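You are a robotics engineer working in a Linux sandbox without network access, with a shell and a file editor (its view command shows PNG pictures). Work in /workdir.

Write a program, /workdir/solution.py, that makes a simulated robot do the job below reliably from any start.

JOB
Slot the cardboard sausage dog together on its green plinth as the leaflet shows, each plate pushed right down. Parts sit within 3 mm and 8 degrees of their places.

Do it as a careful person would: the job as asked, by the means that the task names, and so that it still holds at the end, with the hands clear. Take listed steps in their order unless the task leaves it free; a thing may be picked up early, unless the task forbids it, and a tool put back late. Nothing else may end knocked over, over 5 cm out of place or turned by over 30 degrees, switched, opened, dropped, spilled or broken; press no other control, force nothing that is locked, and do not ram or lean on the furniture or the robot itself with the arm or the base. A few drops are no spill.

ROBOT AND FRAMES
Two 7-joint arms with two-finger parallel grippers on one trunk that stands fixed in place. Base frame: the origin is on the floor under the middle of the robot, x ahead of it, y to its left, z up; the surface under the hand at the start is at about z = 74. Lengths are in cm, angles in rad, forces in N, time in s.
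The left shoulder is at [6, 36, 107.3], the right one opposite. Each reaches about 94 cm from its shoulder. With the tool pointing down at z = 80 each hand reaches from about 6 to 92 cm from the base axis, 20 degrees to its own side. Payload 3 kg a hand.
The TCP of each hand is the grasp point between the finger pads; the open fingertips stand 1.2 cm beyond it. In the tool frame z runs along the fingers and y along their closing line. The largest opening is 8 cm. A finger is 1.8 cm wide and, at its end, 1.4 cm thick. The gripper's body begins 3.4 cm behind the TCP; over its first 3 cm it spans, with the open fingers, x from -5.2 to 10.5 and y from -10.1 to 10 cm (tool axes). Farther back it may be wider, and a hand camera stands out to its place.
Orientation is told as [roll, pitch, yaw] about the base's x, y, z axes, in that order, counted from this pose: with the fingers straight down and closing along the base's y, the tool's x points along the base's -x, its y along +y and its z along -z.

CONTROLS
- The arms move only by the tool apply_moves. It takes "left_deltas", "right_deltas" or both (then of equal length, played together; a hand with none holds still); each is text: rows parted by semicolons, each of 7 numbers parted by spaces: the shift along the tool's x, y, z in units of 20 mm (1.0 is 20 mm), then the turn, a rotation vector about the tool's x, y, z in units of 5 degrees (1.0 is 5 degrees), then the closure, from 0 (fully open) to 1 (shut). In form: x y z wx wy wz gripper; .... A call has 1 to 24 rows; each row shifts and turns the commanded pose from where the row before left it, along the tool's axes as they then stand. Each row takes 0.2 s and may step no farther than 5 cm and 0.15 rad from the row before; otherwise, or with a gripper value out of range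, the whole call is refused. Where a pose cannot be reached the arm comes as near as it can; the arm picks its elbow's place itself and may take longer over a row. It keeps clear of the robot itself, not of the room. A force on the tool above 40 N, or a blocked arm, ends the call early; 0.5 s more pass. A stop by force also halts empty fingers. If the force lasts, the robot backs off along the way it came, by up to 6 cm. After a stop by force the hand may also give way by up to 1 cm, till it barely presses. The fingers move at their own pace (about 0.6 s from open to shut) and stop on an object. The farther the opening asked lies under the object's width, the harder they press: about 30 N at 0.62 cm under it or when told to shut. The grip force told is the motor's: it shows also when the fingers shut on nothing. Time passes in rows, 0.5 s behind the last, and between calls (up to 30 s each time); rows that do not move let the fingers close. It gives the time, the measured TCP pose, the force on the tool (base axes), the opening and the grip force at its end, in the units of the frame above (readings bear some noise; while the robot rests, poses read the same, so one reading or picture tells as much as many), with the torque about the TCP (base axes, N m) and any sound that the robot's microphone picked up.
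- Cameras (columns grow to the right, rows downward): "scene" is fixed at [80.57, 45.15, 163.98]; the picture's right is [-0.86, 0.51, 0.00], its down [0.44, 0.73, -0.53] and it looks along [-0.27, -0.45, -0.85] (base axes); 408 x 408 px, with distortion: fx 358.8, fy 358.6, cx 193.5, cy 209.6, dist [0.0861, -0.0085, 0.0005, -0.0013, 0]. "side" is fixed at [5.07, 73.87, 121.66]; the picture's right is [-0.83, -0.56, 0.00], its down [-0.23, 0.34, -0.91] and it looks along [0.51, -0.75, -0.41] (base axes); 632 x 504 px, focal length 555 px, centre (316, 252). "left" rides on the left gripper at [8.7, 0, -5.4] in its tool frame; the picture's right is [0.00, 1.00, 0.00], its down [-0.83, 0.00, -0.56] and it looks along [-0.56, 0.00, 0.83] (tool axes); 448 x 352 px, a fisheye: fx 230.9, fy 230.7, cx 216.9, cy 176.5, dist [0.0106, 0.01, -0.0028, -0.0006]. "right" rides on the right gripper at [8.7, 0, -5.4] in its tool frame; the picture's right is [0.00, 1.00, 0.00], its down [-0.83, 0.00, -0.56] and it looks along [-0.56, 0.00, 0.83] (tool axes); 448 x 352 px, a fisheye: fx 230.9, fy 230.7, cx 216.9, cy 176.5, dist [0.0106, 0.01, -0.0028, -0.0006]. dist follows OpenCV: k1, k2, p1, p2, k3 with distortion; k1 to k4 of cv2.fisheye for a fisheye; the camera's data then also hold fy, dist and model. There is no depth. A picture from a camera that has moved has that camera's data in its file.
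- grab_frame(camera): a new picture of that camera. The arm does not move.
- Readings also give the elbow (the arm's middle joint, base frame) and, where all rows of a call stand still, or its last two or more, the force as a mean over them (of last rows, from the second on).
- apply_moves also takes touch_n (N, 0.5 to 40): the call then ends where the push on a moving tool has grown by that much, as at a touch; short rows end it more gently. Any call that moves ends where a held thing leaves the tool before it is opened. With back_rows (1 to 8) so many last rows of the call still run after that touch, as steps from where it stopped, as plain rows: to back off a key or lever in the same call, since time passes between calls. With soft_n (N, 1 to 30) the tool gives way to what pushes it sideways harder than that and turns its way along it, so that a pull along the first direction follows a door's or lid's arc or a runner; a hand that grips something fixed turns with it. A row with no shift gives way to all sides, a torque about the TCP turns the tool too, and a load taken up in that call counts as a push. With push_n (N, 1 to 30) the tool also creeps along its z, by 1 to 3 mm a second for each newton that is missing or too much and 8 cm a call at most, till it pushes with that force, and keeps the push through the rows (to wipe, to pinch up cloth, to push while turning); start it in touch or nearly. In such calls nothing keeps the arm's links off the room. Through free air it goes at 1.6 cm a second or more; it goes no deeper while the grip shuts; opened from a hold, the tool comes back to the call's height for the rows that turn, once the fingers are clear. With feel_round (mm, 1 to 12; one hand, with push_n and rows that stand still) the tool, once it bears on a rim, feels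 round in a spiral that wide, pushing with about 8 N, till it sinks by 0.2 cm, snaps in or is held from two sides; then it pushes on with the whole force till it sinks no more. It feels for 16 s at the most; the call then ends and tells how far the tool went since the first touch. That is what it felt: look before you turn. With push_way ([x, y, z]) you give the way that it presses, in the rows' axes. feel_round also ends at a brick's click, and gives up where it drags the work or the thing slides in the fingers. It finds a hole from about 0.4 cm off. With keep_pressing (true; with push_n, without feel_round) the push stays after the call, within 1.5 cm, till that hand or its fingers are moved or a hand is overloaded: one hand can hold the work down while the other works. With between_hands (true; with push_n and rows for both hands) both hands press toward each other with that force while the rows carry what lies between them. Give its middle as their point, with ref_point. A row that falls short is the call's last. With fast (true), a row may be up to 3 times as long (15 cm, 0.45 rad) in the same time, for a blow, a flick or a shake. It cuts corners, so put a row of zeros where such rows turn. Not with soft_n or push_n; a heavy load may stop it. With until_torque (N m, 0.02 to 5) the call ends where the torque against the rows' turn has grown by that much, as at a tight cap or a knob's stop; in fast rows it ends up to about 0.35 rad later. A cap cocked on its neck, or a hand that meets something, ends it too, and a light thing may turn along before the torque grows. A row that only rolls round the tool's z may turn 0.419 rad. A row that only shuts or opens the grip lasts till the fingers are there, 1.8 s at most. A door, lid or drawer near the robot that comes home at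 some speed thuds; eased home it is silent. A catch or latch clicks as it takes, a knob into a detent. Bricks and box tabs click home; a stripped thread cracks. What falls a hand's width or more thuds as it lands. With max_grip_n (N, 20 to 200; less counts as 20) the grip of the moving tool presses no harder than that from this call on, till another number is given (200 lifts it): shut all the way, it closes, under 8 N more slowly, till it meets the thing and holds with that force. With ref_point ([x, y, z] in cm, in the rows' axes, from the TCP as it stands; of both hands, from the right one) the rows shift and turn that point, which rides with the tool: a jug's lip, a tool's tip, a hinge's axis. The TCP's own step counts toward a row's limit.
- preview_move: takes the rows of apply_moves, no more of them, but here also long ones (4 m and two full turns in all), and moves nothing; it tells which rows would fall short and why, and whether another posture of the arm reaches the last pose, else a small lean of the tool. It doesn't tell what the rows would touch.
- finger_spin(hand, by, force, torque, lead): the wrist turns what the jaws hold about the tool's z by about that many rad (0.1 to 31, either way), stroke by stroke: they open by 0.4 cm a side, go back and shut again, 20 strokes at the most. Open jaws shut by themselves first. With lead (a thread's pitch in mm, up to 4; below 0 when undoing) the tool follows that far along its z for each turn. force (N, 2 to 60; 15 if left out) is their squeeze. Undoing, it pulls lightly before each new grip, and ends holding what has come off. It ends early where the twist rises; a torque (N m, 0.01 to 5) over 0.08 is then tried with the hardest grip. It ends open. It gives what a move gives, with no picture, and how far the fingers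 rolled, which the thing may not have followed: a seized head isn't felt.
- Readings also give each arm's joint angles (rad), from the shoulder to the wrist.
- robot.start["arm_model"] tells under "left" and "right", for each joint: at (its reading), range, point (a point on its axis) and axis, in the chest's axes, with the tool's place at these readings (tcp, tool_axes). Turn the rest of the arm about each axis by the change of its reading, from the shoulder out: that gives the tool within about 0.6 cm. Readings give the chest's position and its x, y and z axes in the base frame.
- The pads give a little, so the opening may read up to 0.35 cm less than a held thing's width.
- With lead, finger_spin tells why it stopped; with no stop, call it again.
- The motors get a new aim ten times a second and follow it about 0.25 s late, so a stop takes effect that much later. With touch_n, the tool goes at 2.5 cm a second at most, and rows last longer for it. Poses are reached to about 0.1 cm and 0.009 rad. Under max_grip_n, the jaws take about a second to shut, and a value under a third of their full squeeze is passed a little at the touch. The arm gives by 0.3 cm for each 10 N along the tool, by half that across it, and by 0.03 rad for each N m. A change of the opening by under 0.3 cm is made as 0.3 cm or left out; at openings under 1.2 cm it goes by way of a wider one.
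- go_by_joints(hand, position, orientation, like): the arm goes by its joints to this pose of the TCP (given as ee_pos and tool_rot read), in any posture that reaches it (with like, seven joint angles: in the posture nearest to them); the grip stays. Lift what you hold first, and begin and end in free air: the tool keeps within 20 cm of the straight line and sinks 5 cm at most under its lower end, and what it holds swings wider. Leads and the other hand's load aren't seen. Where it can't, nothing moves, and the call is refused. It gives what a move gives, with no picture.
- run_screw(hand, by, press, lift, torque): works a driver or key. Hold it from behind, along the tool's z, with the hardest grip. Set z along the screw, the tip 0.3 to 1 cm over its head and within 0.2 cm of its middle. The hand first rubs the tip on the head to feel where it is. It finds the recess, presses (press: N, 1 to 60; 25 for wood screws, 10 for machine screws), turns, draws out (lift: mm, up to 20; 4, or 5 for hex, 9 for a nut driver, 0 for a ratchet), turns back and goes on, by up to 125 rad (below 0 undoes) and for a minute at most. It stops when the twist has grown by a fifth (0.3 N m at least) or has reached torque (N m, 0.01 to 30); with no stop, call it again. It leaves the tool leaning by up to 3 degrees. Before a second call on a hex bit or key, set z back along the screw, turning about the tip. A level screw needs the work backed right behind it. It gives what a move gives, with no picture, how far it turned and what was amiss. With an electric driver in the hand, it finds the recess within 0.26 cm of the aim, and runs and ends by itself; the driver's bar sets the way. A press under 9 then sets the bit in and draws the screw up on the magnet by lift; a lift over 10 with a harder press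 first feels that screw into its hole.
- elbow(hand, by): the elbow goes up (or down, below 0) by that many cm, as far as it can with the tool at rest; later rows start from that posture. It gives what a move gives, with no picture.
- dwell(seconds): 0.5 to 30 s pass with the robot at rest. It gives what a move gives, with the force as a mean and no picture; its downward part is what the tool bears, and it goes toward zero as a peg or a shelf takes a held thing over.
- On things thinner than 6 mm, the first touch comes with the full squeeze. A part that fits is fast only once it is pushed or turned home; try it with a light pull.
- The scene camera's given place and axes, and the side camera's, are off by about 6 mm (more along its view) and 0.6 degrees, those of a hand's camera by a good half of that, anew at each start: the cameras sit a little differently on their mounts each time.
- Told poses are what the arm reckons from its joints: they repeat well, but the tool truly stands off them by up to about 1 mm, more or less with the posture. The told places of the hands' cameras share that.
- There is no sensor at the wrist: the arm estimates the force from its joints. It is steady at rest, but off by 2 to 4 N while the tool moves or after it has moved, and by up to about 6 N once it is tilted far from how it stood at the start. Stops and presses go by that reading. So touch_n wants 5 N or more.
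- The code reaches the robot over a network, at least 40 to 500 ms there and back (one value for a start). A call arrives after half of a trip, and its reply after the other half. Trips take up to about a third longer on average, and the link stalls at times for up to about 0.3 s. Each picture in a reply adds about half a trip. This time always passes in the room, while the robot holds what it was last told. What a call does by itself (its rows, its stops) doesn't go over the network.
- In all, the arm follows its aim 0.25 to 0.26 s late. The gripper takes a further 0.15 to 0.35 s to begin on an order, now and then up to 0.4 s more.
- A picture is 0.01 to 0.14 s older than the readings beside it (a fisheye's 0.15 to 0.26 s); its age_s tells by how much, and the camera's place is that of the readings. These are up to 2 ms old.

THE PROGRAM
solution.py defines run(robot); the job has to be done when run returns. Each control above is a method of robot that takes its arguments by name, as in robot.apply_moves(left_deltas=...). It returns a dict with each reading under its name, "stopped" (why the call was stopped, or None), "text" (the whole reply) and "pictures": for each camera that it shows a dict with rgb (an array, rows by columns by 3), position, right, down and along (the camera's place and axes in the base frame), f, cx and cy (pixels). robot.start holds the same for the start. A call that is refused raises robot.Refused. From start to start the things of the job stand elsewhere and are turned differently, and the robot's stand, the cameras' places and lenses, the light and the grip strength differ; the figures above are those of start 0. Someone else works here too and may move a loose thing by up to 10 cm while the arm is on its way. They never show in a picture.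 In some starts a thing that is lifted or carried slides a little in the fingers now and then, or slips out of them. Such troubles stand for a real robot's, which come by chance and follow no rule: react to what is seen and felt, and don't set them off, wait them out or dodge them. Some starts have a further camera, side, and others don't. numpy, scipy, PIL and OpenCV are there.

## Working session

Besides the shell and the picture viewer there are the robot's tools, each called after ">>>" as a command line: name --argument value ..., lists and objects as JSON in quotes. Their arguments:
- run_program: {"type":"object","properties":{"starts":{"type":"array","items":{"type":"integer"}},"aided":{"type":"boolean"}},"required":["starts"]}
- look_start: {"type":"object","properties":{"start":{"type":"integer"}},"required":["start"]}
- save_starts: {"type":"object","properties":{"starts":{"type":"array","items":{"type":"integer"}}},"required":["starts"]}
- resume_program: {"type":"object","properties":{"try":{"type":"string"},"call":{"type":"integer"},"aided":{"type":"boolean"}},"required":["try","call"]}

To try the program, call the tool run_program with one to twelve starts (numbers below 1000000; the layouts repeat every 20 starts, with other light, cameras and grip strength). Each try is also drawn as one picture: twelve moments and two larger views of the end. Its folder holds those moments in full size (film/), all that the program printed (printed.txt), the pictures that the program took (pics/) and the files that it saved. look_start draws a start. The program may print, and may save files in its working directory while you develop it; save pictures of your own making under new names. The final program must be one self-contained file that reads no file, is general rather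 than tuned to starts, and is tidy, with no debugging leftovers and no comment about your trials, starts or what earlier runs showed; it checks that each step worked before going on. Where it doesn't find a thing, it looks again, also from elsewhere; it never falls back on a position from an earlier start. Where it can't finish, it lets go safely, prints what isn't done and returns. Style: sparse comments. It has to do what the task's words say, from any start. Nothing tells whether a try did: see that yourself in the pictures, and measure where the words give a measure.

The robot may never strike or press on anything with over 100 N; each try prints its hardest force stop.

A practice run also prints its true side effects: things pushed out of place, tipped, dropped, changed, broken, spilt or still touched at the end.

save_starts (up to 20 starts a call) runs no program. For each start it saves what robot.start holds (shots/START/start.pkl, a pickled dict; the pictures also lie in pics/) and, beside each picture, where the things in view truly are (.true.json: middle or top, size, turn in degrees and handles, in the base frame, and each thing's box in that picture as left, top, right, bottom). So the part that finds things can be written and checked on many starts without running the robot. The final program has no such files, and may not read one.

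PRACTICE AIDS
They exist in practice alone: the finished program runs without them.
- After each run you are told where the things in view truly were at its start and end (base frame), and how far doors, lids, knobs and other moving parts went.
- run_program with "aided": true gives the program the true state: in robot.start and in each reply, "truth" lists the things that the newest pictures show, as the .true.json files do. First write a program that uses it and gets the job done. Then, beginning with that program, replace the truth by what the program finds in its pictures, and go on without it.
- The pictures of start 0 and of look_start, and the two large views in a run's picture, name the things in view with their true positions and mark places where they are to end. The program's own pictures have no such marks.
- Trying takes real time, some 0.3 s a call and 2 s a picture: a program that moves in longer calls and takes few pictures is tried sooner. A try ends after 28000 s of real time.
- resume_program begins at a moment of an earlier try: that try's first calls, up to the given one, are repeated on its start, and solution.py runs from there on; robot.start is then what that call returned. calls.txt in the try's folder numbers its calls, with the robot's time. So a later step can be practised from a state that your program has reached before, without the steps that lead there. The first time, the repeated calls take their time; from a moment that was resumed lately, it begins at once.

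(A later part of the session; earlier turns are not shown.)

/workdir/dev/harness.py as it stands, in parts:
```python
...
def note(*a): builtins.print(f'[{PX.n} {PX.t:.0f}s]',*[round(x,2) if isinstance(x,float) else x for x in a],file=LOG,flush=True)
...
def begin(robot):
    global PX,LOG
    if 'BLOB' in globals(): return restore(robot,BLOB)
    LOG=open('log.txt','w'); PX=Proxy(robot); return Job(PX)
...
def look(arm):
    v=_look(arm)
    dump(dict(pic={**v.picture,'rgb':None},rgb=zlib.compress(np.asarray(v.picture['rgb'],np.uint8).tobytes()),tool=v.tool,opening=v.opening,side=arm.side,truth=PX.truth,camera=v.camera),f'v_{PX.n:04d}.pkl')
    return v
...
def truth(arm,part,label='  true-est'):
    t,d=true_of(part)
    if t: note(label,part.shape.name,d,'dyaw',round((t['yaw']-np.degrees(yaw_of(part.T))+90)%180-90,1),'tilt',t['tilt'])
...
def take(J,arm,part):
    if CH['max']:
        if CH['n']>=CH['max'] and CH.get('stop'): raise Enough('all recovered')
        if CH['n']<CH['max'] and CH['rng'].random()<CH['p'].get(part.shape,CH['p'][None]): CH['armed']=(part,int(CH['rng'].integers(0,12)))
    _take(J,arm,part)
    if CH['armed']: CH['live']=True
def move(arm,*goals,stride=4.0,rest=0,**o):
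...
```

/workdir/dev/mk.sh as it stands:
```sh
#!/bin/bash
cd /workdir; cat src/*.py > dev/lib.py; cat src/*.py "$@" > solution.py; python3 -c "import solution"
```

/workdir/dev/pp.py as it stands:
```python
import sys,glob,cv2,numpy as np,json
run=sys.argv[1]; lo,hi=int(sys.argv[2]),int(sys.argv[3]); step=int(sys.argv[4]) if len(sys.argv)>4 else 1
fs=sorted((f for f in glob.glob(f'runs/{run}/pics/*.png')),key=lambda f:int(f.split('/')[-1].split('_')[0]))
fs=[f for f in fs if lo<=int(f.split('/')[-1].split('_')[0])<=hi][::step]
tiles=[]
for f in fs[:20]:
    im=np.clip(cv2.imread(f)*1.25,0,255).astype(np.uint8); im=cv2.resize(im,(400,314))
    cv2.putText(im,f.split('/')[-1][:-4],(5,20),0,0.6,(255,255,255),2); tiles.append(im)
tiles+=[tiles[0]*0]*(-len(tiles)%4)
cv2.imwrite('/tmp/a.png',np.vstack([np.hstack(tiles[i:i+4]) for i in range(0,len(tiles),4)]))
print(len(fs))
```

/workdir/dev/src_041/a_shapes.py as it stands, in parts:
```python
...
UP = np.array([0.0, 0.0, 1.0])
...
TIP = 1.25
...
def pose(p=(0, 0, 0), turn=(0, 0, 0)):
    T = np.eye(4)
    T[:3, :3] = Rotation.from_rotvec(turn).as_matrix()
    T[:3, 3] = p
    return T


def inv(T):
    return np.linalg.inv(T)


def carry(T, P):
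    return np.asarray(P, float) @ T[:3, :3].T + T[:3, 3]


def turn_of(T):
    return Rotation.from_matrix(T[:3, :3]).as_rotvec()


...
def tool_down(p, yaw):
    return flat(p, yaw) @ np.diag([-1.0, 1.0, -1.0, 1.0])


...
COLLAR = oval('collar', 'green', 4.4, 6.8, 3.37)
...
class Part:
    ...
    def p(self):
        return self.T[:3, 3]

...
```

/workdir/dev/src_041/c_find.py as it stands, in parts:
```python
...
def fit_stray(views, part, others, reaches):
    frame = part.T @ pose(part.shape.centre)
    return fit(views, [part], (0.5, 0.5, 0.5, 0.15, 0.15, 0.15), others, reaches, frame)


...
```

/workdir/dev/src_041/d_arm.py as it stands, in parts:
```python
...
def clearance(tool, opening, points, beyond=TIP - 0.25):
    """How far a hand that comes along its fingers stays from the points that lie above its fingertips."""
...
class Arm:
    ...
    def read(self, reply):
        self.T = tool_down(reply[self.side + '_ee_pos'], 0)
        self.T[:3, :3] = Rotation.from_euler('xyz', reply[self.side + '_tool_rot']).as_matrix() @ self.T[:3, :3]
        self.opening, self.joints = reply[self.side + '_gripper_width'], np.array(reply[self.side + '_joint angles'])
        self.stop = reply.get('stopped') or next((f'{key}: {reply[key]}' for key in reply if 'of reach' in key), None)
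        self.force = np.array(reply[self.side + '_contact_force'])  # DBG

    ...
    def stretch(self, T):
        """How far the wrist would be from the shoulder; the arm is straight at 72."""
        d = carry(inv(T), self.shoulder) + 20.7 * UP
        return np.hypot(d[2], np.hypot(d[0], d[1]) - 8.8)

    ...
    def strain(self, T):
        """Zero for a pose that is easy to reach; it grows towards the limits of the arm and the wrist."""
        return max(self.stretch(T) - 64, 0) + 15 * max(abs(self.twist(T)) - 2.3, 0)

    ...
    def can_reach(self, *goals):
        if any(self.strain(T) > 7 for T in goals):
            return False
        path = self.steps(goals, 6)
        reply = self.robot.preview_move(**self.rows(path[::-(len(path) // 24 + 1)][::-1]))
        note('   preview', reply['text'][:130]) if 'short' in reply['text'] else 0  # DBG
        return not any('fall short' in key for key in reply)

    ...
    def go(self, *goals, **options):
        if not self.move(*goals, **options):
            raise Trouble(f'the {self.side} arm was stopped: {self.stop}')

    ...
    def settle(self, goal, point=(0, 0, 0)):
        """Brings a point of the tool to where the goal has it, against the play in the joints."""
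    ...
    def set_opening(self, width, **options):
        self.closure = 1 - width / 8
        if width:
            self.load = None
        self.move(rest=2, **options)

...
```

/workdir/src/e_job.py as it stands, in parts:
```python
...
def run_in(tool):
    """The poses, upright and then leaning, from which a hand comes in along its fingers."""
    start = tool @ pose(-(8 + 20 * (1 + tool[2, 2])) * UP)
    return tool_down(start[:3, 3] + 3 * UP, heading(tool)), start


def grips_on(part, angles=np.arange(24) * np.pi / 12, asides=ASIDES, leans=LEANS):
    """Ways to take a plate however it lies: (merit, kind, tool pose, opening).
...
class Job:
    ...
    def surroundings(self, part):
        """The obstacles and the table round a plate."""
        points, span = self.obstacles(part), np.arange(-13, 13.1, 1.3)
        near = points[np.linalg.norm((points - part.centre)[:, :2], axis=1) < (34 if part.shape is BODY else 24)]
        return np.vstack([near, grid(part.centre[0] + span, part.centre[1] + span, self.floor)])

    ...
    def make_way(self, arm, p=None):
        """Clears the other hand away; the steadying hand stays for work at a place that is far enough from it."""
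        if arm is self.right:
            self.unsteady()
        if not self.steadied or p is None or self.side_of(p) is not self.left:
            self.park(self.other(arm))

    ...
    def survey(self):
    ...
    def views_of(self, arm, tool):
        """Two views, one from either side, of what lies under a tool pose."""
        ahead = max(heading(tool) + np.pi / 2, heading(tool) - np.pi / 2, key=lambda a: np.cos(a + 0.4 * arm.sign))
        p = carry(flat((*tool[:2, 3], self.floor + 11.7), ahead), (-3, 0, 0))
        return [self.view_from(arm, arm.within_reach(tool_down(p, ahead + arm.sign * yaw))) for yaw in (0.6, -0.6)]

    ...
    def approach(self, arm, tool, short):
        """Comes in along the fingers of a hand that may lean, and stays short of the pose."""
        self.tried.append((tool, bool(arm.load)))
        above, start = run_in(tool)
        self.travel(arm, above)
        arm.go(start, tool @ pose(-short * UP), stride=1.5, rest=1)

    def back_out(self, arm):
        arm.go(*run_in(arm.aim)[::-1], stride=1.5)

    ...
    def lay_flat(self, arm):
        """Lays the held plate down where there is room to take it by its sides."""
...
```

View /tmp/a.png

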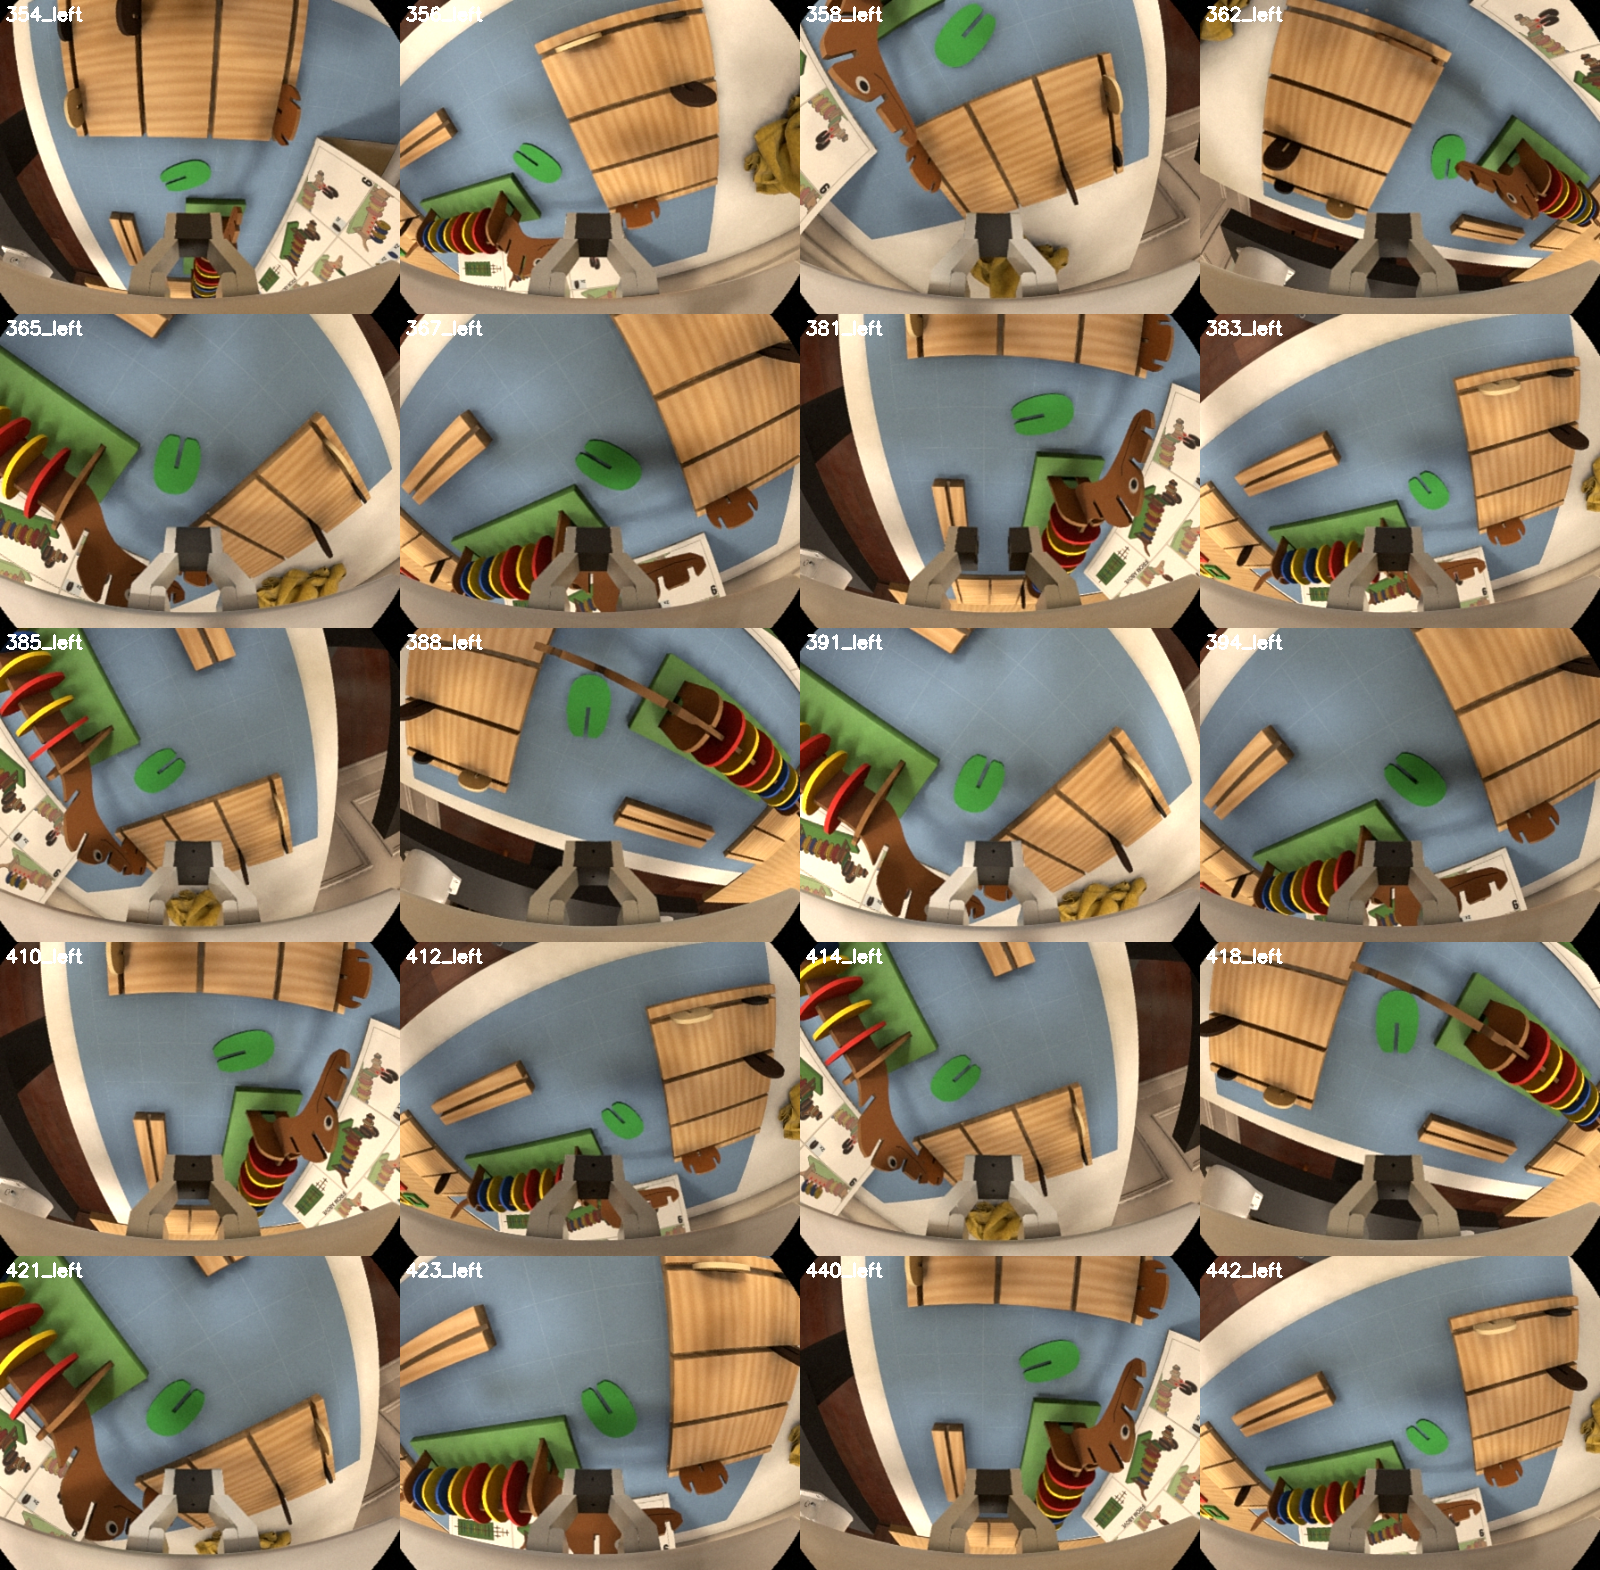

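```bash
cd /workdir; python3 - <<'EOF'
import glob,re,numpy as np
rows=[]
for f in sorted(glob.glob('runs/0[34]*/log.txt')):
    L=open(f).read().split('\n')
    for i,l in enumerate(L):
        if '  grip ' in l:
            m=re.findall(r'\[([^\]]*)\]',l)
            try: z=np.array(m[2].split(),float); p=np.array(m[1].split(),float)
            except Exception: continue
            out=[]
            for k in L[i+1:i+6]:
                if 'down' in k and 'SETBACK' not in k: out.append('down '+k.split('down')[1][:30])
                elif 'shut' in k: out.append(k.split(']')[1].strip()); break
                elif 'SETBACK' in k: out.append(k.split('SETBACK')[1][:45]); break
            rows.append((round(float(np.arccos(min(1,-z[2]))),2),f[5:17],l.split('grip')[1].split('[')[0],p[2],out))
for r in sorted(rows): print(*r)
EOF
```

```text
0.0 030_start113  left collar faces  80.18 ['down  -0.03 None', 'shut 0.37']
0.0 030_start113  right collar sides  77.31 ['down  0.08 None', 'shut 4.32']
0.0 030_start113  right collar sides  77.34 ['down  0.1 None', 'shut 4.32']
0.0 033_start113  right collar sides  77.24 ['down  0.0 None', 'shut 4.32']
0.0 034_start111  right leg plate sides  77.07 ['down  -0.16 None', 'shut 5.5']
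0.0 035_start107  left blue rib sides  75.69 ['down  -0.15 None', 'shut 4.91']
0.0 036_start103  left ear plate faces  89.75 ['down  -0.43 None', ' the fingers missed the ear plate [51.32 17.1']
0.0 036_start103  left ear plate faces  89.78 ['down  -0.71 None', ' the fingers do not get down beside the ear p']
0.0 039_start103  right ear plate sides  77.22 ['down  -0.06 None', 'shut 3.51']
0.0 040_start301  left collar faces  80.38 ['down  0.01 None', 'shut 0.38']
0.0 040_start304  left red rib faces  80.22 ['down  -0.03 None', 'shut 0.39']
0.0 040_start306  left ear plate sides  77.25 ['down  0.04 None', 'shut 3.51']
0.0 040_start306  right ear plate sides  77.25 ['down  0.07 None', 'shut 3.51']
0.0 040_start309  right yellow rib edges  75.86 ['down  -0.04 None', 'shut 6.04']
0.0 040_start309  right yellow rib sides  77.24 ['down  -0.02 None', 'shut 5.3']
0.0 040_start313  right ear plate sides  77.64 ['down  -0.0 None', 'shut 3.5']
0.0 040_start315  right blue rib faces  79.14 ['down  -0.01 None', 'shut 0.38']
0.0 040_start317  left leg plate sides  77.1 ['down  -0.12 None', 'shut 5.5']
0.0 040_start317  left nose plate edges  75.85 ['down  0.03 None', 'shut 3.14']
0.0 040_start317  left nose plate sides  77.59 ['down  -0.09 None', 'shut 2.91']
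0.0 040_start317  left red rib faces  80.18 ['down  -0.03 None', 'shut 0.38']
0.0 040_start317  right nose plate edges  75.77 ['down  -0.07 None', 'shut 3.22']
0.0 040_start317  right nose plate sides  77.15 ['down  -0.08 None', 'shut 2.91']
0.0 040_start318  left nose plate faces  78.64 ['down  0.07 None', 'shut 0.33']
0.2 032_start109  left head plate faces  81.05 ['down  0.08 None', 'shut 0.32']
0.2 034_start111  right leg plate edges  75.81 ['down  -0.15 None', 'shut 5.81']
0.2 034_start111  right leg plate edges  75.83 ['down  -0.16 None', 'shut 5.95']
0.2 039_start103  right ear plate edges  78.17 ['down  0.34 None', 'shut 3.55']
0.2 040_start315  left red rib faces  80.78 ['down  0.01 None', 'shut 0.31']
0.2 040_start315  left yellow rib faces  79.31 ['down  -0.06 None', 'shut 0.34']
0.75 033_start113  left collar faces  81.34 ['down  -0.01 None', 'shut 0.31']
```

```bash
cd /workdir; sed -n '348,358p;376,387p;403,415p;432,441p' runs/041_start416/calls.txt | tr '\n' ';'; cat > dev/t_lean.py <<'EOF'

def run(robot):
    J=begin(robot)
    try:
        J.survey()
        arm=J.left
        part=next(p for p in J.waiting if p.shape is COLLAR)
        J.take(arm,part); part.stray=True
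        J.lay_flat(arm)
        part=next(p for p in J.waiting if p.shape is COLLAR)
        note('lying',part.centre,part.T[:3,2],J.floor); truth(None,part)
        for lean,extra in ((0.35,0.25),(0.55,0.25),(0.75,0.25),(0.55,1.0),(0.75,1.0),(-0.22,1.0),(0,1.0)):
            points=J.surroundings(part)
            opts=[(m+min(clearance(t,o,points),0.6)-0.2*a.strain(t)-0.01*a.stretch(t),a,k,t,o) for m,k,t,o in grips_on(part,leans=(lean,)) for a in J.arms if clearance(t,o,points)>0.15 and a.strain(t)<7]
            opts.sort(key=lambda o:-o[0])
            for _,arm,kind,tool,opening in opts[:12]:
                J.make_way(arm)
                if arm.can_reach(*run_in(tool),tool): break
            else:
                note('none',lean); continue
            arm.closure=1-opening/8
            J.approach(arm,tool,TIP+1-carry(inv(tool),part.hull)[:,2].min())
            arm.settle(arm.aim); f0=arm.force
            ok=arm.move(tool@pose(extra*UP),stride=0.3,touch_n=6)
            note('LEAN',lean,extra,arm.side,'rel',(inv(tool)@arm.T)[:3,3],'dz',arm.p[2]-tool[2,3],'turn',turn_of(inv(tool)@arm.T),arm.stop,f0,arm.force,opening)
            if not ok: arm.go(arm.aim@pose(-0.06*UP))
            arm.set_opening(0,max_grip_n=20)
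            note('   shut',arm.opening,'dz',arm.p[2]-tool[2,3],arm.force); arm.look(); truth(None,part)
            arm.set_opening(opening); arm.go(arm.aim@pose(-3*UP)); J.back_out(arm)
            views=J.views_of(arm,tool_down(part.centre,np.pi/2))
            fit_stray(views,part,[p for p in J.plates if p is not part],(14,8,5,3,2)); truth(None,part)
    except BaseException as e:
        note('EXC',traceback.format_exc()[-900:])
EOF
dev/mk.sh dev/harness.py dev/t_lean.py
```

```text
348 705.8 s preview_move;349 707.7 s apply_moves;350 710.3 s apply_moves;351 711.4 s apply_moves;352 712.4 s apply_moves;353 713.5 s apply_moves;354 714.5 s apply_moves;355 716.6 s apply_moves;356 717.7 s apply_moves;357 722.1 s apply_moves;358 724.8 s apply_moves;376 763.3 s preview_move;377 767.9 s apply_moves;378 771.7 s apply_moves;379 772.7 s apply_moves;380 773.7 s apply_moves;381 774.8 s apply_moves;382 775.8 s apply_moves;383 778.2 s apply_moves;384 779.2 s apply_moves;385 782.8 s apply_moves;386 784.7 s apply_moves;387 785.8 s apply_moves;403 822.3 s preview_move;404 824.5 s apply_moves;405 827.2 s apply_moves;406 828.2 s apply_moves;407 829.3 s apply_moves;408 830.3 s apply_moves;409 831.4 s apply_moves;410 833.6 s apply_moves;411 834.6 s apply_moves;412 838.8 s apply_moves;413 841.2 s apply_moves;414 842.3 s apply_moves;415 845.0 s apply_moves;432 892.1 s go_by_joints;433 894.1 s apply_moves;434 897.0 s apply_moves;435 898.1 s apply_moves;436 899.1 s apply_moves;437 900.7 s apply_moves;438 905.2 s apply_moves;439 906.9 s apply_moves;440 909.5 s apply_moves;441 910.5 s apply_moves;
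```

>>> run_program --starts '[416]' --aided true

```text
start 416: the program ran to its end; ended at 90 s after 47 calls; force stops 0; side effects: none; picture: runs/042_start416/film.png
truly, at the start (base frame, cm): green plinth middle [63.3, -3.6, 75.3], turned -87.0 degrees; body plate middle [48.2, -2.2, 79.8], turned -87.0 degrees; leg plate middle [67.2, 32.0, 79.4], turned -87.0 degrees; leg plate middle [69.9, -25.9, 79.4], turned -87.0 degrees; red rib middle [60.2, 22.9, 78.2], turned -87.0 degrees; yellow rib middle [52.9, 22.6, 77.9], turned -87.0 degrees; red rib middle [62.9, -35.0, 78.2], turned -87.0 degrees; yellow rib middle [55.5, -35.4, 77.9], turned -87.0 degrees; blue rib middle [47.7, -26.9, 77.7], turned -87.0 degrees; yellow rib middle [48.1, -35.7, 77.9], turned -87.0 degrees; blue rib middle [55.1, -26.6, 77.7], turned -87.0 degrees; green collar middle [59.8, 31.7, 78.4], turned -87.0 degrees; head plate middle [67.6, 23.2, 77.7], turned -87.0 degrees; muzzle plate middle [45.5, 22.2, 77.0], turned -87.0 degrees; nose plate middle [45.1, 31.0, 76.5], turned -87.0 degrees; ear plate middle [52.4, 31.3, 78.2], turned -87.0 degrees
truly, at the end (base frame, cm): green plinth middle [63.3, -3.6, 75.3], turned -87.0 degrees; body plate middle [48.2, -2.2, 79.8], turned -87.0 degrees; leg plate middle [67.2, 32.0, 79.4], turned -87.0 degrees; leg plate middle [69.9, -25.9, 79.4], turned -87.0 degrees; red rib middle [60.2, 22.9, 78.2], turned -87.0 degrees; yellow rib middle [52.9, 22.6, 77.9], turned -87.0 degrees; red rib middle [62.9, -35.0, 78.2], turned -87.0 degrees; yellow rib middle [55.5, -35.4, 77.9], turned -87.0 degrees; blue rib middle [47.7, -26.9, 77.7], turned -87.0 degrees; yellow rib middle [48.1, -35.7, 77.9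], turned -87.0 degrees; blue rib middle [55.1, -26.6, 77.7], turned -87.0 degrees; green collar middle [61.3, 8.4, 76.2], turned 64.0 degrees; head plate middle [67.6, 23.2, 77.7], turned -87.0 degrees; muzzle plate middle [45.5, 22.2, 77.0], turned -87.0 degrees; nose plate middle [45.1, 31.0, 76.5], turned -87.0 degrees; ear plate middle [52.4, 31.3, 78.2], turned -87.0 degrees
```

```bash
cd /workdir; tail -15 runs/042_start416/log.txt | cut -c1-200
```

```text
  File "solution.py", line 1559, in approach
    self.travel(arm, above)
    ~~~~~~~~~~~^^^^^^^^^^^^
  File "solution.py", line 1099, in travel
    arm.go(*corners, goal, **options)
    ~~~~~~^^^^^^^^^^^^^^^^^^^^^^^^^^^
  File "solution.py", line 832, in go
    if not self.move(*goals, **options):
           ~~~~~~~~~^^^^^^^^^^^^^^^^^^^
  File "solution.py", line 2072, in move
    return _move(arm,*goals,stride=stride,rest=rest,**o)
  File "solution.py", line 823, in move
    raise Trouble(f'the {part.shape.name} slipped out of the fingers', self.p)
<run_path>.Trouble: the collar slipped out of the fingers
```

>>> run_program --starts '[400,414]' --aided true

```text
start 400: the program ran to its end; ended at 304 s after 174 calls; force stops 0; side effects: none; picture: runs/043_start400/film.png
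truly, at the start (base frame, cm): green plinth middle [64.2, 1.5, 75.3], turned -90.0 degrees; body plate middle [49.2, 3.5, 79.8], turned -90.0 degrees; leg plate middle [69.6, 36.9, 79.4], turned -90.0 degrees; leg plate middle [69.9, -21.1, 79.4], turned -90.0 degrees; red rib middle [62.3, 28.1, 78.2], turned -90.0 degrees; yellow rib middle [54.9, 28.0, 77.9], turned -90.0 degrees; red rib middle [62.5, -29.9, 78.2], turned -90.0 degrees; yellow rib middle [55.1, -30.0, 77.9], turned -90.0 degrees; blue rib middle [47.7, -21.2, 77.7], turned -90.0 degrees; yellow rib middle [47.7, -30.0, 77.9], turned -90.0 degrees; blue rib middle [55.1, -21.2, 77.7], turned -90.0 degrees; green collar middle [62.2, 36.9, 78.4], turned -90.0 degrees; head plate middle [69.7, 28.1, 77.7], turned -90.0 degrees; muzzle plate middle [47.5, 28.0, 77.0], turned -90.0 degrees; nose plate middle [47.4, 36.8, 76.5], turned -90.0 degrees; ear plate middle [54.8, 36.8, 78.2], turned -90.0 degrees
truly, at the end (base frame, cm): green plinth middle [64.2, 1.5, 75.3], turned -90.0 degrees; body plate middle [49.2, 3.5, 79.8], turned -90.0 degrees; leg plate middle [69.6, 36.9, 79.4], turned -90.0 degrees; leg plate middle [69.9, -21.1, 79.4], turned -90.0 degrees; red rib middle [62.3, 28.1, 78.2], turned -90.0 degrees; yellow rib middle [54.9, 28.0, 77.9], turned -90.0 degrees; red rib middle [62.5, -29.9, 78.2], turned -90.0 degrees; yellow rib middle [55.1, -30.0, 77.9], turned -90.0 degrees; blue rib middle [47.7, -21.2, 77.7], turned -90.0 degrees; yellow rib middle [47.7, -30.0, 77.9], turned -90.0 degrees; blue rib middle [55.1, -21.2, 77.7], turned -90.0 degrees; green collar middle [65.6, 5.4, 76.2], turned -25.0 degrees; head plate middle [69.7, 28.1, 77.7], turned -90.0 degrees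; muzzle plate middle [47.5, 28.0, 77.0], turned -90.0 degrees; nose plate middle [47.4, 36.8, 76.5], turned -90.0 degrees; ear plate middle [54.8, 36.8, 78.2], turned -90.0 degrees

start 414: the program ran to its end; ended at 297 s after 162 calls; force stops 0; side effects: none; picture: runs/043_start414/film.png
truly, at the start (base frame, cm): green plinth middle [67.4, 8.5, 75.3], turned -87.0 degrees; body plate middle [51.1, 8.0, 79.8], turned -89.0 degrees; leg plate middle [71.1, 41.7, 79.4], turned -89.0 degrees; leg plate middle [72.2, -16.3, 79.4], turned -89.0 degrees; red rib middle [63.9, 32.8, 78.2], turned -89.0 degrees; yellow rib middle [56.5, 32.6, 77.9], turned -89.0 degrees; red rib middle [65.0, -25.2, 78.2], turned -89.0 degrees; yellow rib middle [57.6, -25.4, 77.9], turned -89.0 degrees; blue rib middle [50.0, -16.7, 77.7], turned -89.0 degrees; yellow rib middle [50.2, -25.5, 77.9], turned -89.0 degrees; blue rib middle [57.4, -16.6, 77.7], turned -89.0 degrees; green collar middle [63.7, 41.6, 78.4], turned -89.0 degrees; head plate middle [71.3, 32.9, 77.7], turned -89.0 degrees; muzzle plate middle [49.1, 32.5, 77.0], turned -89.0 degrees; nose plate middle [48.9, 41.3, 76.5], turned -89.0 degrees; ear plate middle [56.3, 41.4, 78.2], turned -89.0 degrees
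truly, at the end (base frame, cm): green plinth middle [67.5, 8.4, 75.3], turned -87.0 degrees; body plate middle [51.1, 8.0, 79.8], turned -89.0 degrees; leg plate middle [71.1, 41.7, 79.4], turned -89.0 degrees; leg plate middle [72.2, -16.3, 79.4], turned -89.0 degrees; red rib middle [63.9, 32.8, 78.2], turned -89.0 degrees; yellow rib middle [56.5, 32.6, 77.9], turned -89.0 degrees; red rib middle [65.0, -25.2, 78.2], turned -89.0 degrees; yellow rib middle [57.6, -25.4, 77.9], turned -89.0 degrees; blue rib middle [50.0, -16.7, 77.7], turned -89.0 degrees; yellow rib middle [50.2, -25.5, 77.9], turned -89.0 degrees; blue rib middle [57.4, -16.6, 77.7], turned -89.0 degrees; green collar middle [75.4, 11.6, 74.8], turned 35.0 degrees; head plate middle [71.3, 32.9, 77.7], turned -89.0 degrees; muzzle plate middle [49.1, 32.5, 77.0], turned -89.0 degrees; nose plate middle [48.9, 41.3, 76.5], turned -89.0 degrees; ear plate middle [56.3, 41.4, 78.2], turned -89.0 degrees
```

```bash
cd /workdir; for s in 400 414; do echo == $s; grep -v joints runs/043_start$s/log.txt | sed -n '/lying/,$p' | cut -c1-260; done
```

```text
== 400
[61 108s] lying [66.18  5.08 76.21] [ 0.03  0.   -1.  ] 74.59
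[61 108s]   true-est collar [ 0.02  0.02 -0.01] dyaw 0.5 tilt 90
[68 123s] LEAN 0.35 0.25 left rel [0.02 0.05 0.02] dz -0.01 turn [ 0. -0. -0.] None [0.  1.1 1.4] [-1.7  1.   2.1] 5.81
[69 125s]    resync left [ 0.07 -0.05  0.26]
[69 125s]    shut 4.3 dz 0.03 [-1.4  1.5  3.4]
[70 125s]   true-est collar [ 0.02  0.02 -0.01] dyaw 0.5 tilt 90
[77 138s]   true-est collar [ 0.04 -0.01 -0.08] dyaw -1.3 tilt 90
[85 152s] LEAN 0.55 0.25 left rel [0.11 0.06 0.16] dz -0.08 turn [-0. -0.  0.] stopped in row 10 (left hand): the force on the tool changed by as much as was asked; the commanded pose now lies on the row's line, as far along as the tool got [ 0.9  1.2 -0.6] [ 
[87 154s]    shut 4.32 dz -0.07 [ 0.2  0.6 -0.1]
[88 154s]   true-est collar [ 0.04  0.09 -0.08] dyaw 0.7 tilt 90
[95 168s]   true-est collar [ 0.09  0.01 -0.12] dyaw -0.8 tilt 90
[100 179s] LEAN 0.75 0.25 left rel [-0.    0.06  0.2 ] dz -0.15 turn [ 0.  0. -0.] None [-1.4  2.2  0.8] [0.6 0.  1.5] 5.8
[101 182s]    shut 4.32 dz -0.14 [0.7 1.3 2. ]
[102 182s]   true-est collar [-0.01  0.11 -0.12] dyaw -0.8 tilt 90
[109 196s]   true-est collar [ 0.05  0.04 -0.06] dyaw -1.1 tilt 90
[114 207s] LEAN 0.55 1.0 left rel [ 0.14 -0.02  0.13] dz -0.04 turn [-0. -0.  0.] stopped in row 12 (left hand): the force on the tool changed by as much as was asked; the commanded pose now lies on the row's line, as far along as the tool got [-0.3 -1.3 -1.9]
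[116 210s]    shut 4.32 dz -0.05 [-2.3 -0.9 -1.7]
[117 210s]   true-est collar [-0.15  0.04 -0.06] dyaw -0.1 tilt 90
[124 221s]   true-est collar [ 0.04 -0.05 -0.08] dyaw -1.3 tilt 90
[132 236s] LEAN 0.75 1.0 left rel [-0.03 -0.04  0.11] dz -0.1 turn [-0. -0. -0.] stopped in row 13 (left hand): the force on the tool changed by as much as was asked; the commanded pose now lies on the row's line, as far along as the tool got [-0.7 -0.1 -0.3] 
[134 239s]    shut 4.3 dz -0.09 [-0.1 -1.  -0.1]
[135 239s]   true-est collar [-0.06  0.05 -0.08] dyaw -1.3 tilt 90
[142 251s]   true-est collar [ 0.08  0.04 -0.17] dyaw -1.8 tilt 90
[148 262s] LEAN -0.22 1.0 left rel [0.04 0.08 0.17] dz -0.17 turn [-0. -0. -0.] stopped in row 10 (left hand): the force on the tool changed by as much as was asked; the commanded pose now lies on the row's line, as far along as the tool got [-0.1 -0.2 -1.8] [
[150 265s]    shut 4.32 dz -0.13 [ 0.3  0.3 -1.4]
[151 265s]   true-est collar [-0.02  0.04 -0.17] dyaw 0.2 tilt 90
[158 278s]   true-est collar [ 0.09  0.03 -0.09] dyaw -1.5 tilt 90
[164 288s] LEAN 0 1.0 left rel [-0.    0.06  0.08] dz -0.08 turn [-0.  0.  0.] stopped in row 8 (left hand): the force on the tool changed by as much as was asked; the commanded pose now lies on the row's line, as far along as the tool got [-1.5 -0.4 -0.2] [ 0
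[166 291s]    shut 4.32 dz -0.07 [ 0.9 -0.9 -1.8]
[167 291s]   true-est collar [-0.01  0.03 -0.09] dyaw -1.5 tilt 90
[174 304s]   true-est collar [ 0.08 -0.03 -0.16] dyaw -1.8 tilt 90
== 414
[61 107s] lying [69.72 11.63 76.24] [-0.03 -0.03  1.  ] 74.59
[61 107s]   true-est collar [-0.02 -0.03 -0.04] dyaw 0.6 tilt 90
[66 120s] LEAN 0.35 0.25 left rel [-0.08  0.07 -0.03] dz 0.0 turn [ 0. -0. -0.] None [0.  1.4 2. ] [-0.3 -0.7  7. ] 5.81
[67 122s]    resync left [ 0.08 -0.12  0.24]
[67 122s]    shut 4.3 dz 0.0 [-0.1 -0.3  6.2]
[68 122s]   true-est collar [ 0.18 -0.03 -0.04] dyaw 0.6 tilt 90
[72 132s]    resync left [-0.05  0.08 -0.29]
[75 135s]   true-est collar [ 0.01 -0.07 -0.02] dyaw 0.8 tilt 90
[79 145s] LEAN 0.55 0.25 left rel [0.05 0.04 0.03] dz -0.0 turn [ 0. -0. -0.] None [0.8 2.  1.3] [-1.9  2.   5.2] 7.31
[80 147s]    resync left [-0.03  0.05  0.25]
[80 147s]    shut 6.21 dz 0.04 [-1.2  2.1  8.8]
[81 147s]   true-est collar [ 0.61 -0.07 -0.02] dyaw 10.8 tilt 90
[86 161s]    resync left [ 0.03 -0.12 -0.22]
[89 164s]   true-est collar [ 2.32 -1.72 -0.98] dyaw -4.4 tilt 87
[93 172s] LEAN 0.75 0.25 left rel [-0.05  0.07  0.35] dz -0.33 turn [ 0. -0. -0.] None [1.7 1.4 1.7] [-0.1  1.2  3.7] 5.8
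[94 175s]    shut 0.0 dz -0.34 [-0.2  1.2  2.8]
[95 175s]   true-est collar [ 2.42 -1.72 -0.68] dyaw -3.4 tilt 89
[102 188s]   true-est collar [ 2.37 -1.57 -1.52] dyaw 5.4 tilt 87
[106 197s] LEAN 0.55 1.0 left rel [0.02 0.02 1.19] dz -1.17 turn [-0. -0. -0.] None [0.6 0.2 1.4] [ 0.1 -0.5  2.1] 5.8
[107 200s]    shut 0.09 dz -0.95 [-0.1  0.6  6. ]
[108 200s]   true-est collar [ 1.87 -1.47 -1.02] dyaw 6.4 tilt 90
[115 213s]   true-est collar [ 0.79 -0.45 -0.75] dyaw -15.5 tilt 87
[122 226s] LEAN 0.75 1.0 left rel [ 0.04 -0.01  0.87] dz -0.78 turn [ 0.  0. -0.] None [1.1 1.3 1.4] [-0.1  3.5  5.2] 7.3
[123 231s]    resync left [0.01 0.05 0.41]
[123 231s]    shut 0.0 dz -0.51 [ 0.3  6.  11.6]
[124 231s]   true-est collar [ 3.39  0.75 -1.65] dyaw 25.5 tilt 90
[129 244s]    resync left [-0.05 -0.02 -0.38]
[132 247s]   true-est collar [ 3.91  0.48 -1.8 ] dyaw 10.3 tilt 90
[136 254s] LEAN -0.22 1.0 left rel [-0.07 -0.02 -0.01] dz 0.02 turn [-0. -0.  0.] stopped in row 15 (left hand): the force on the tool changed by as much as was asked; the commanded pose now lies on the row's line, as far along as the tool got [1.  0.6 1.4] [0
[138 259s]    shut 0.0 dz 0.02 [0.3 1.3 2.1]
[139 259s]   true-est collar [ 3.91  0.48 -1.8 ] dyaw 10.3 tilt 90
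[146 270s]   true-est collar [ 4.06  0.14 -1.94] dyaw 8.8 tilt 90
[152 280s] LEAN 0 1.0 left rel [-0.03 -0.08  0.35] dz -0.35 turn [ 0. -0.  0.] stopped in row 14 (left hand): the force on the tool changed by as much as was asked; the commanded pose now lies on the row's line, as far along as the tool got [1.6 0.4 0. ] [0.4 
[154 284s]    shut 0.0 dz -0.34 [0.7 1.  0.9]
[155 284s]   true-est collar [ 4.06  0.14 -1.94] dyaw 8.8 tilt 90
[162 296s]   true-est collar [ 4.49 -0.15 -2.52] dyaw 4.6 tilt 90
```

```bash
cd /workdir; for s in 402 417; do ls runs/041_start$s/pics/*.png | sed 's/.*\///; s/.png//' | sort -n | tail -n +50 | tr '\n' ' '; echo; done; python3 dev/pp.py 041_start402 285 420
```

```text
239_right 246_right 257_right 259_right 267_right 276_right 278_right 289_right 306_left 308_left 319_left 329_left 336_left 338_left 341_left 343_left 346_left 349_left 352_left 354_left 370_left 379_left 381_left 394_left 411_left 413_left 423_left 432_left 434_left 443_left 456_left 459_left 468_left 479_left 481_left 489_left 500_right 502_right 512_right 522_left 524_left 537_left 549_left 551_left 553_left 555_left 
233_right 241_right 251_right 253_right 264_right 274_right 276_right 283_right 296_left 298_left 306_left 317_left 325_left 327_left 341_left 353_left 355_left 364_left 378_left 380_left 387_left 399_left 401_left 412_left 421_left 423_left 429_left 442_right 444_right 452_right 463_left 465_left 479_left 492_left 494_left 496_left 498_left 
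19
```

View /tmp/a.png

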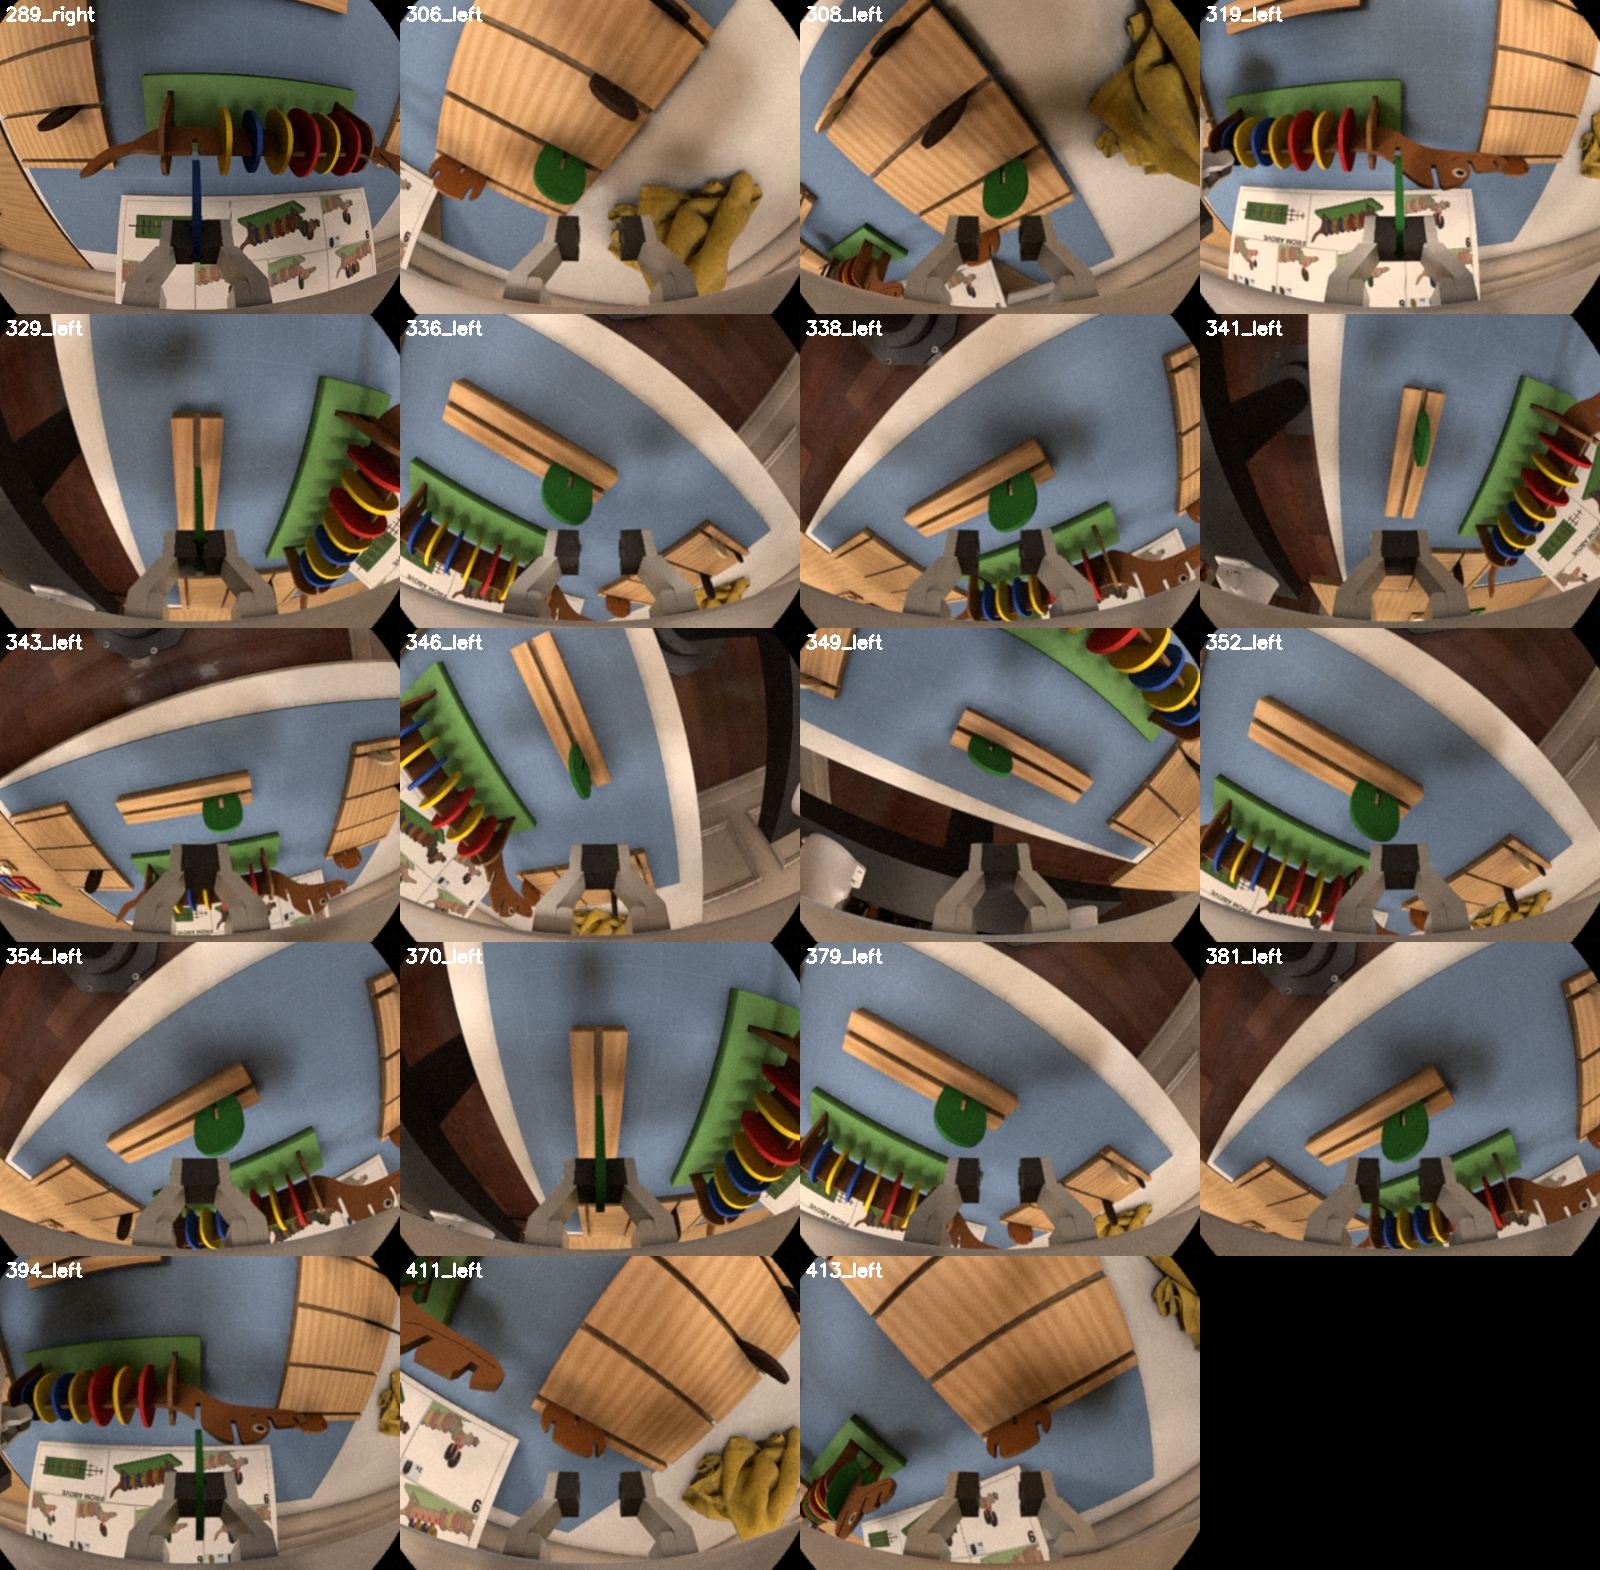

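```bash
cd /workdir; cat dev/plan.py; ls runs/040_start303/ck_* | tr '\n' ' '; nproc
```

```text
import sys; sys.path.insert(0,'/workdir/dev')
from off import *
np.set_printoptions(precision=2)
lib.truth=lambda *a:0
class Go(Exception): pass
def stop(*a,**k): raise Go()
Arm.can_reach=lambda a,*g: all(a.strain(T)<=7 for T in g)
Job.make_way=lambda *a:0; Job.approach=stop; Job.slide_dog=stop
def job(f):
    J,n=ld(f)
    if 'mat' not in J.__dict__: J.racks=[]; J.tried=[]; J.dog_place=None; J.place_racks()
    return J
if __name__=='__main__':
  for a in sys.argv[1:]:
    run,n=a.split(':'); f=sorted(glob.glob(f'runs/{run}/ck_*.pkl'))[-1] if not n else f'runs/{run}/ck_{int(n):04d}.pkl'
    J=job(f)
    for p in [p for p in J.waiting if p.stray]:
        t=time.time(); print('==',run,f[-8:-4],'dog',len(J.dog),p.shape.name,'in plinth',carry(inv(J.plinth.T),p.centre),'n',p.normal)
        try:
            g=J.best_grip(p)
            if g: J.pick_up(p,*g)
            else: print('no way',J.step_aside(p) or J.nudge(p))
        except Go: print('   %.1fs'%(time.time()-t))
runs/040_start303/ck_0034.pkl runs/040_start303/ck_0064.pkl runs/040_start303/ck_0086.pkl runs/040_start303/ck_0111.pkl runs/040_start303/ck_0129.pkl runs/040_start303/ck_0147.pkl runs/040_start303/ck_0168.pkl runs/040_start303/ck_0190.pkl runs/040_start303/ck_0213.pkl runs/040_start303/ck_0235.pkl runs/040_start303/ck_0257.pkl runs/040_start303/ck_0280.pkl runs/040_start303/ck_0297.pkl runs/040_start303/ck_0320.pkl runs/040_start303/ck_0344.pkl runs/040_start303/ck_0365.pkl runs/040_start303/ck_0411.pkl 2
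```

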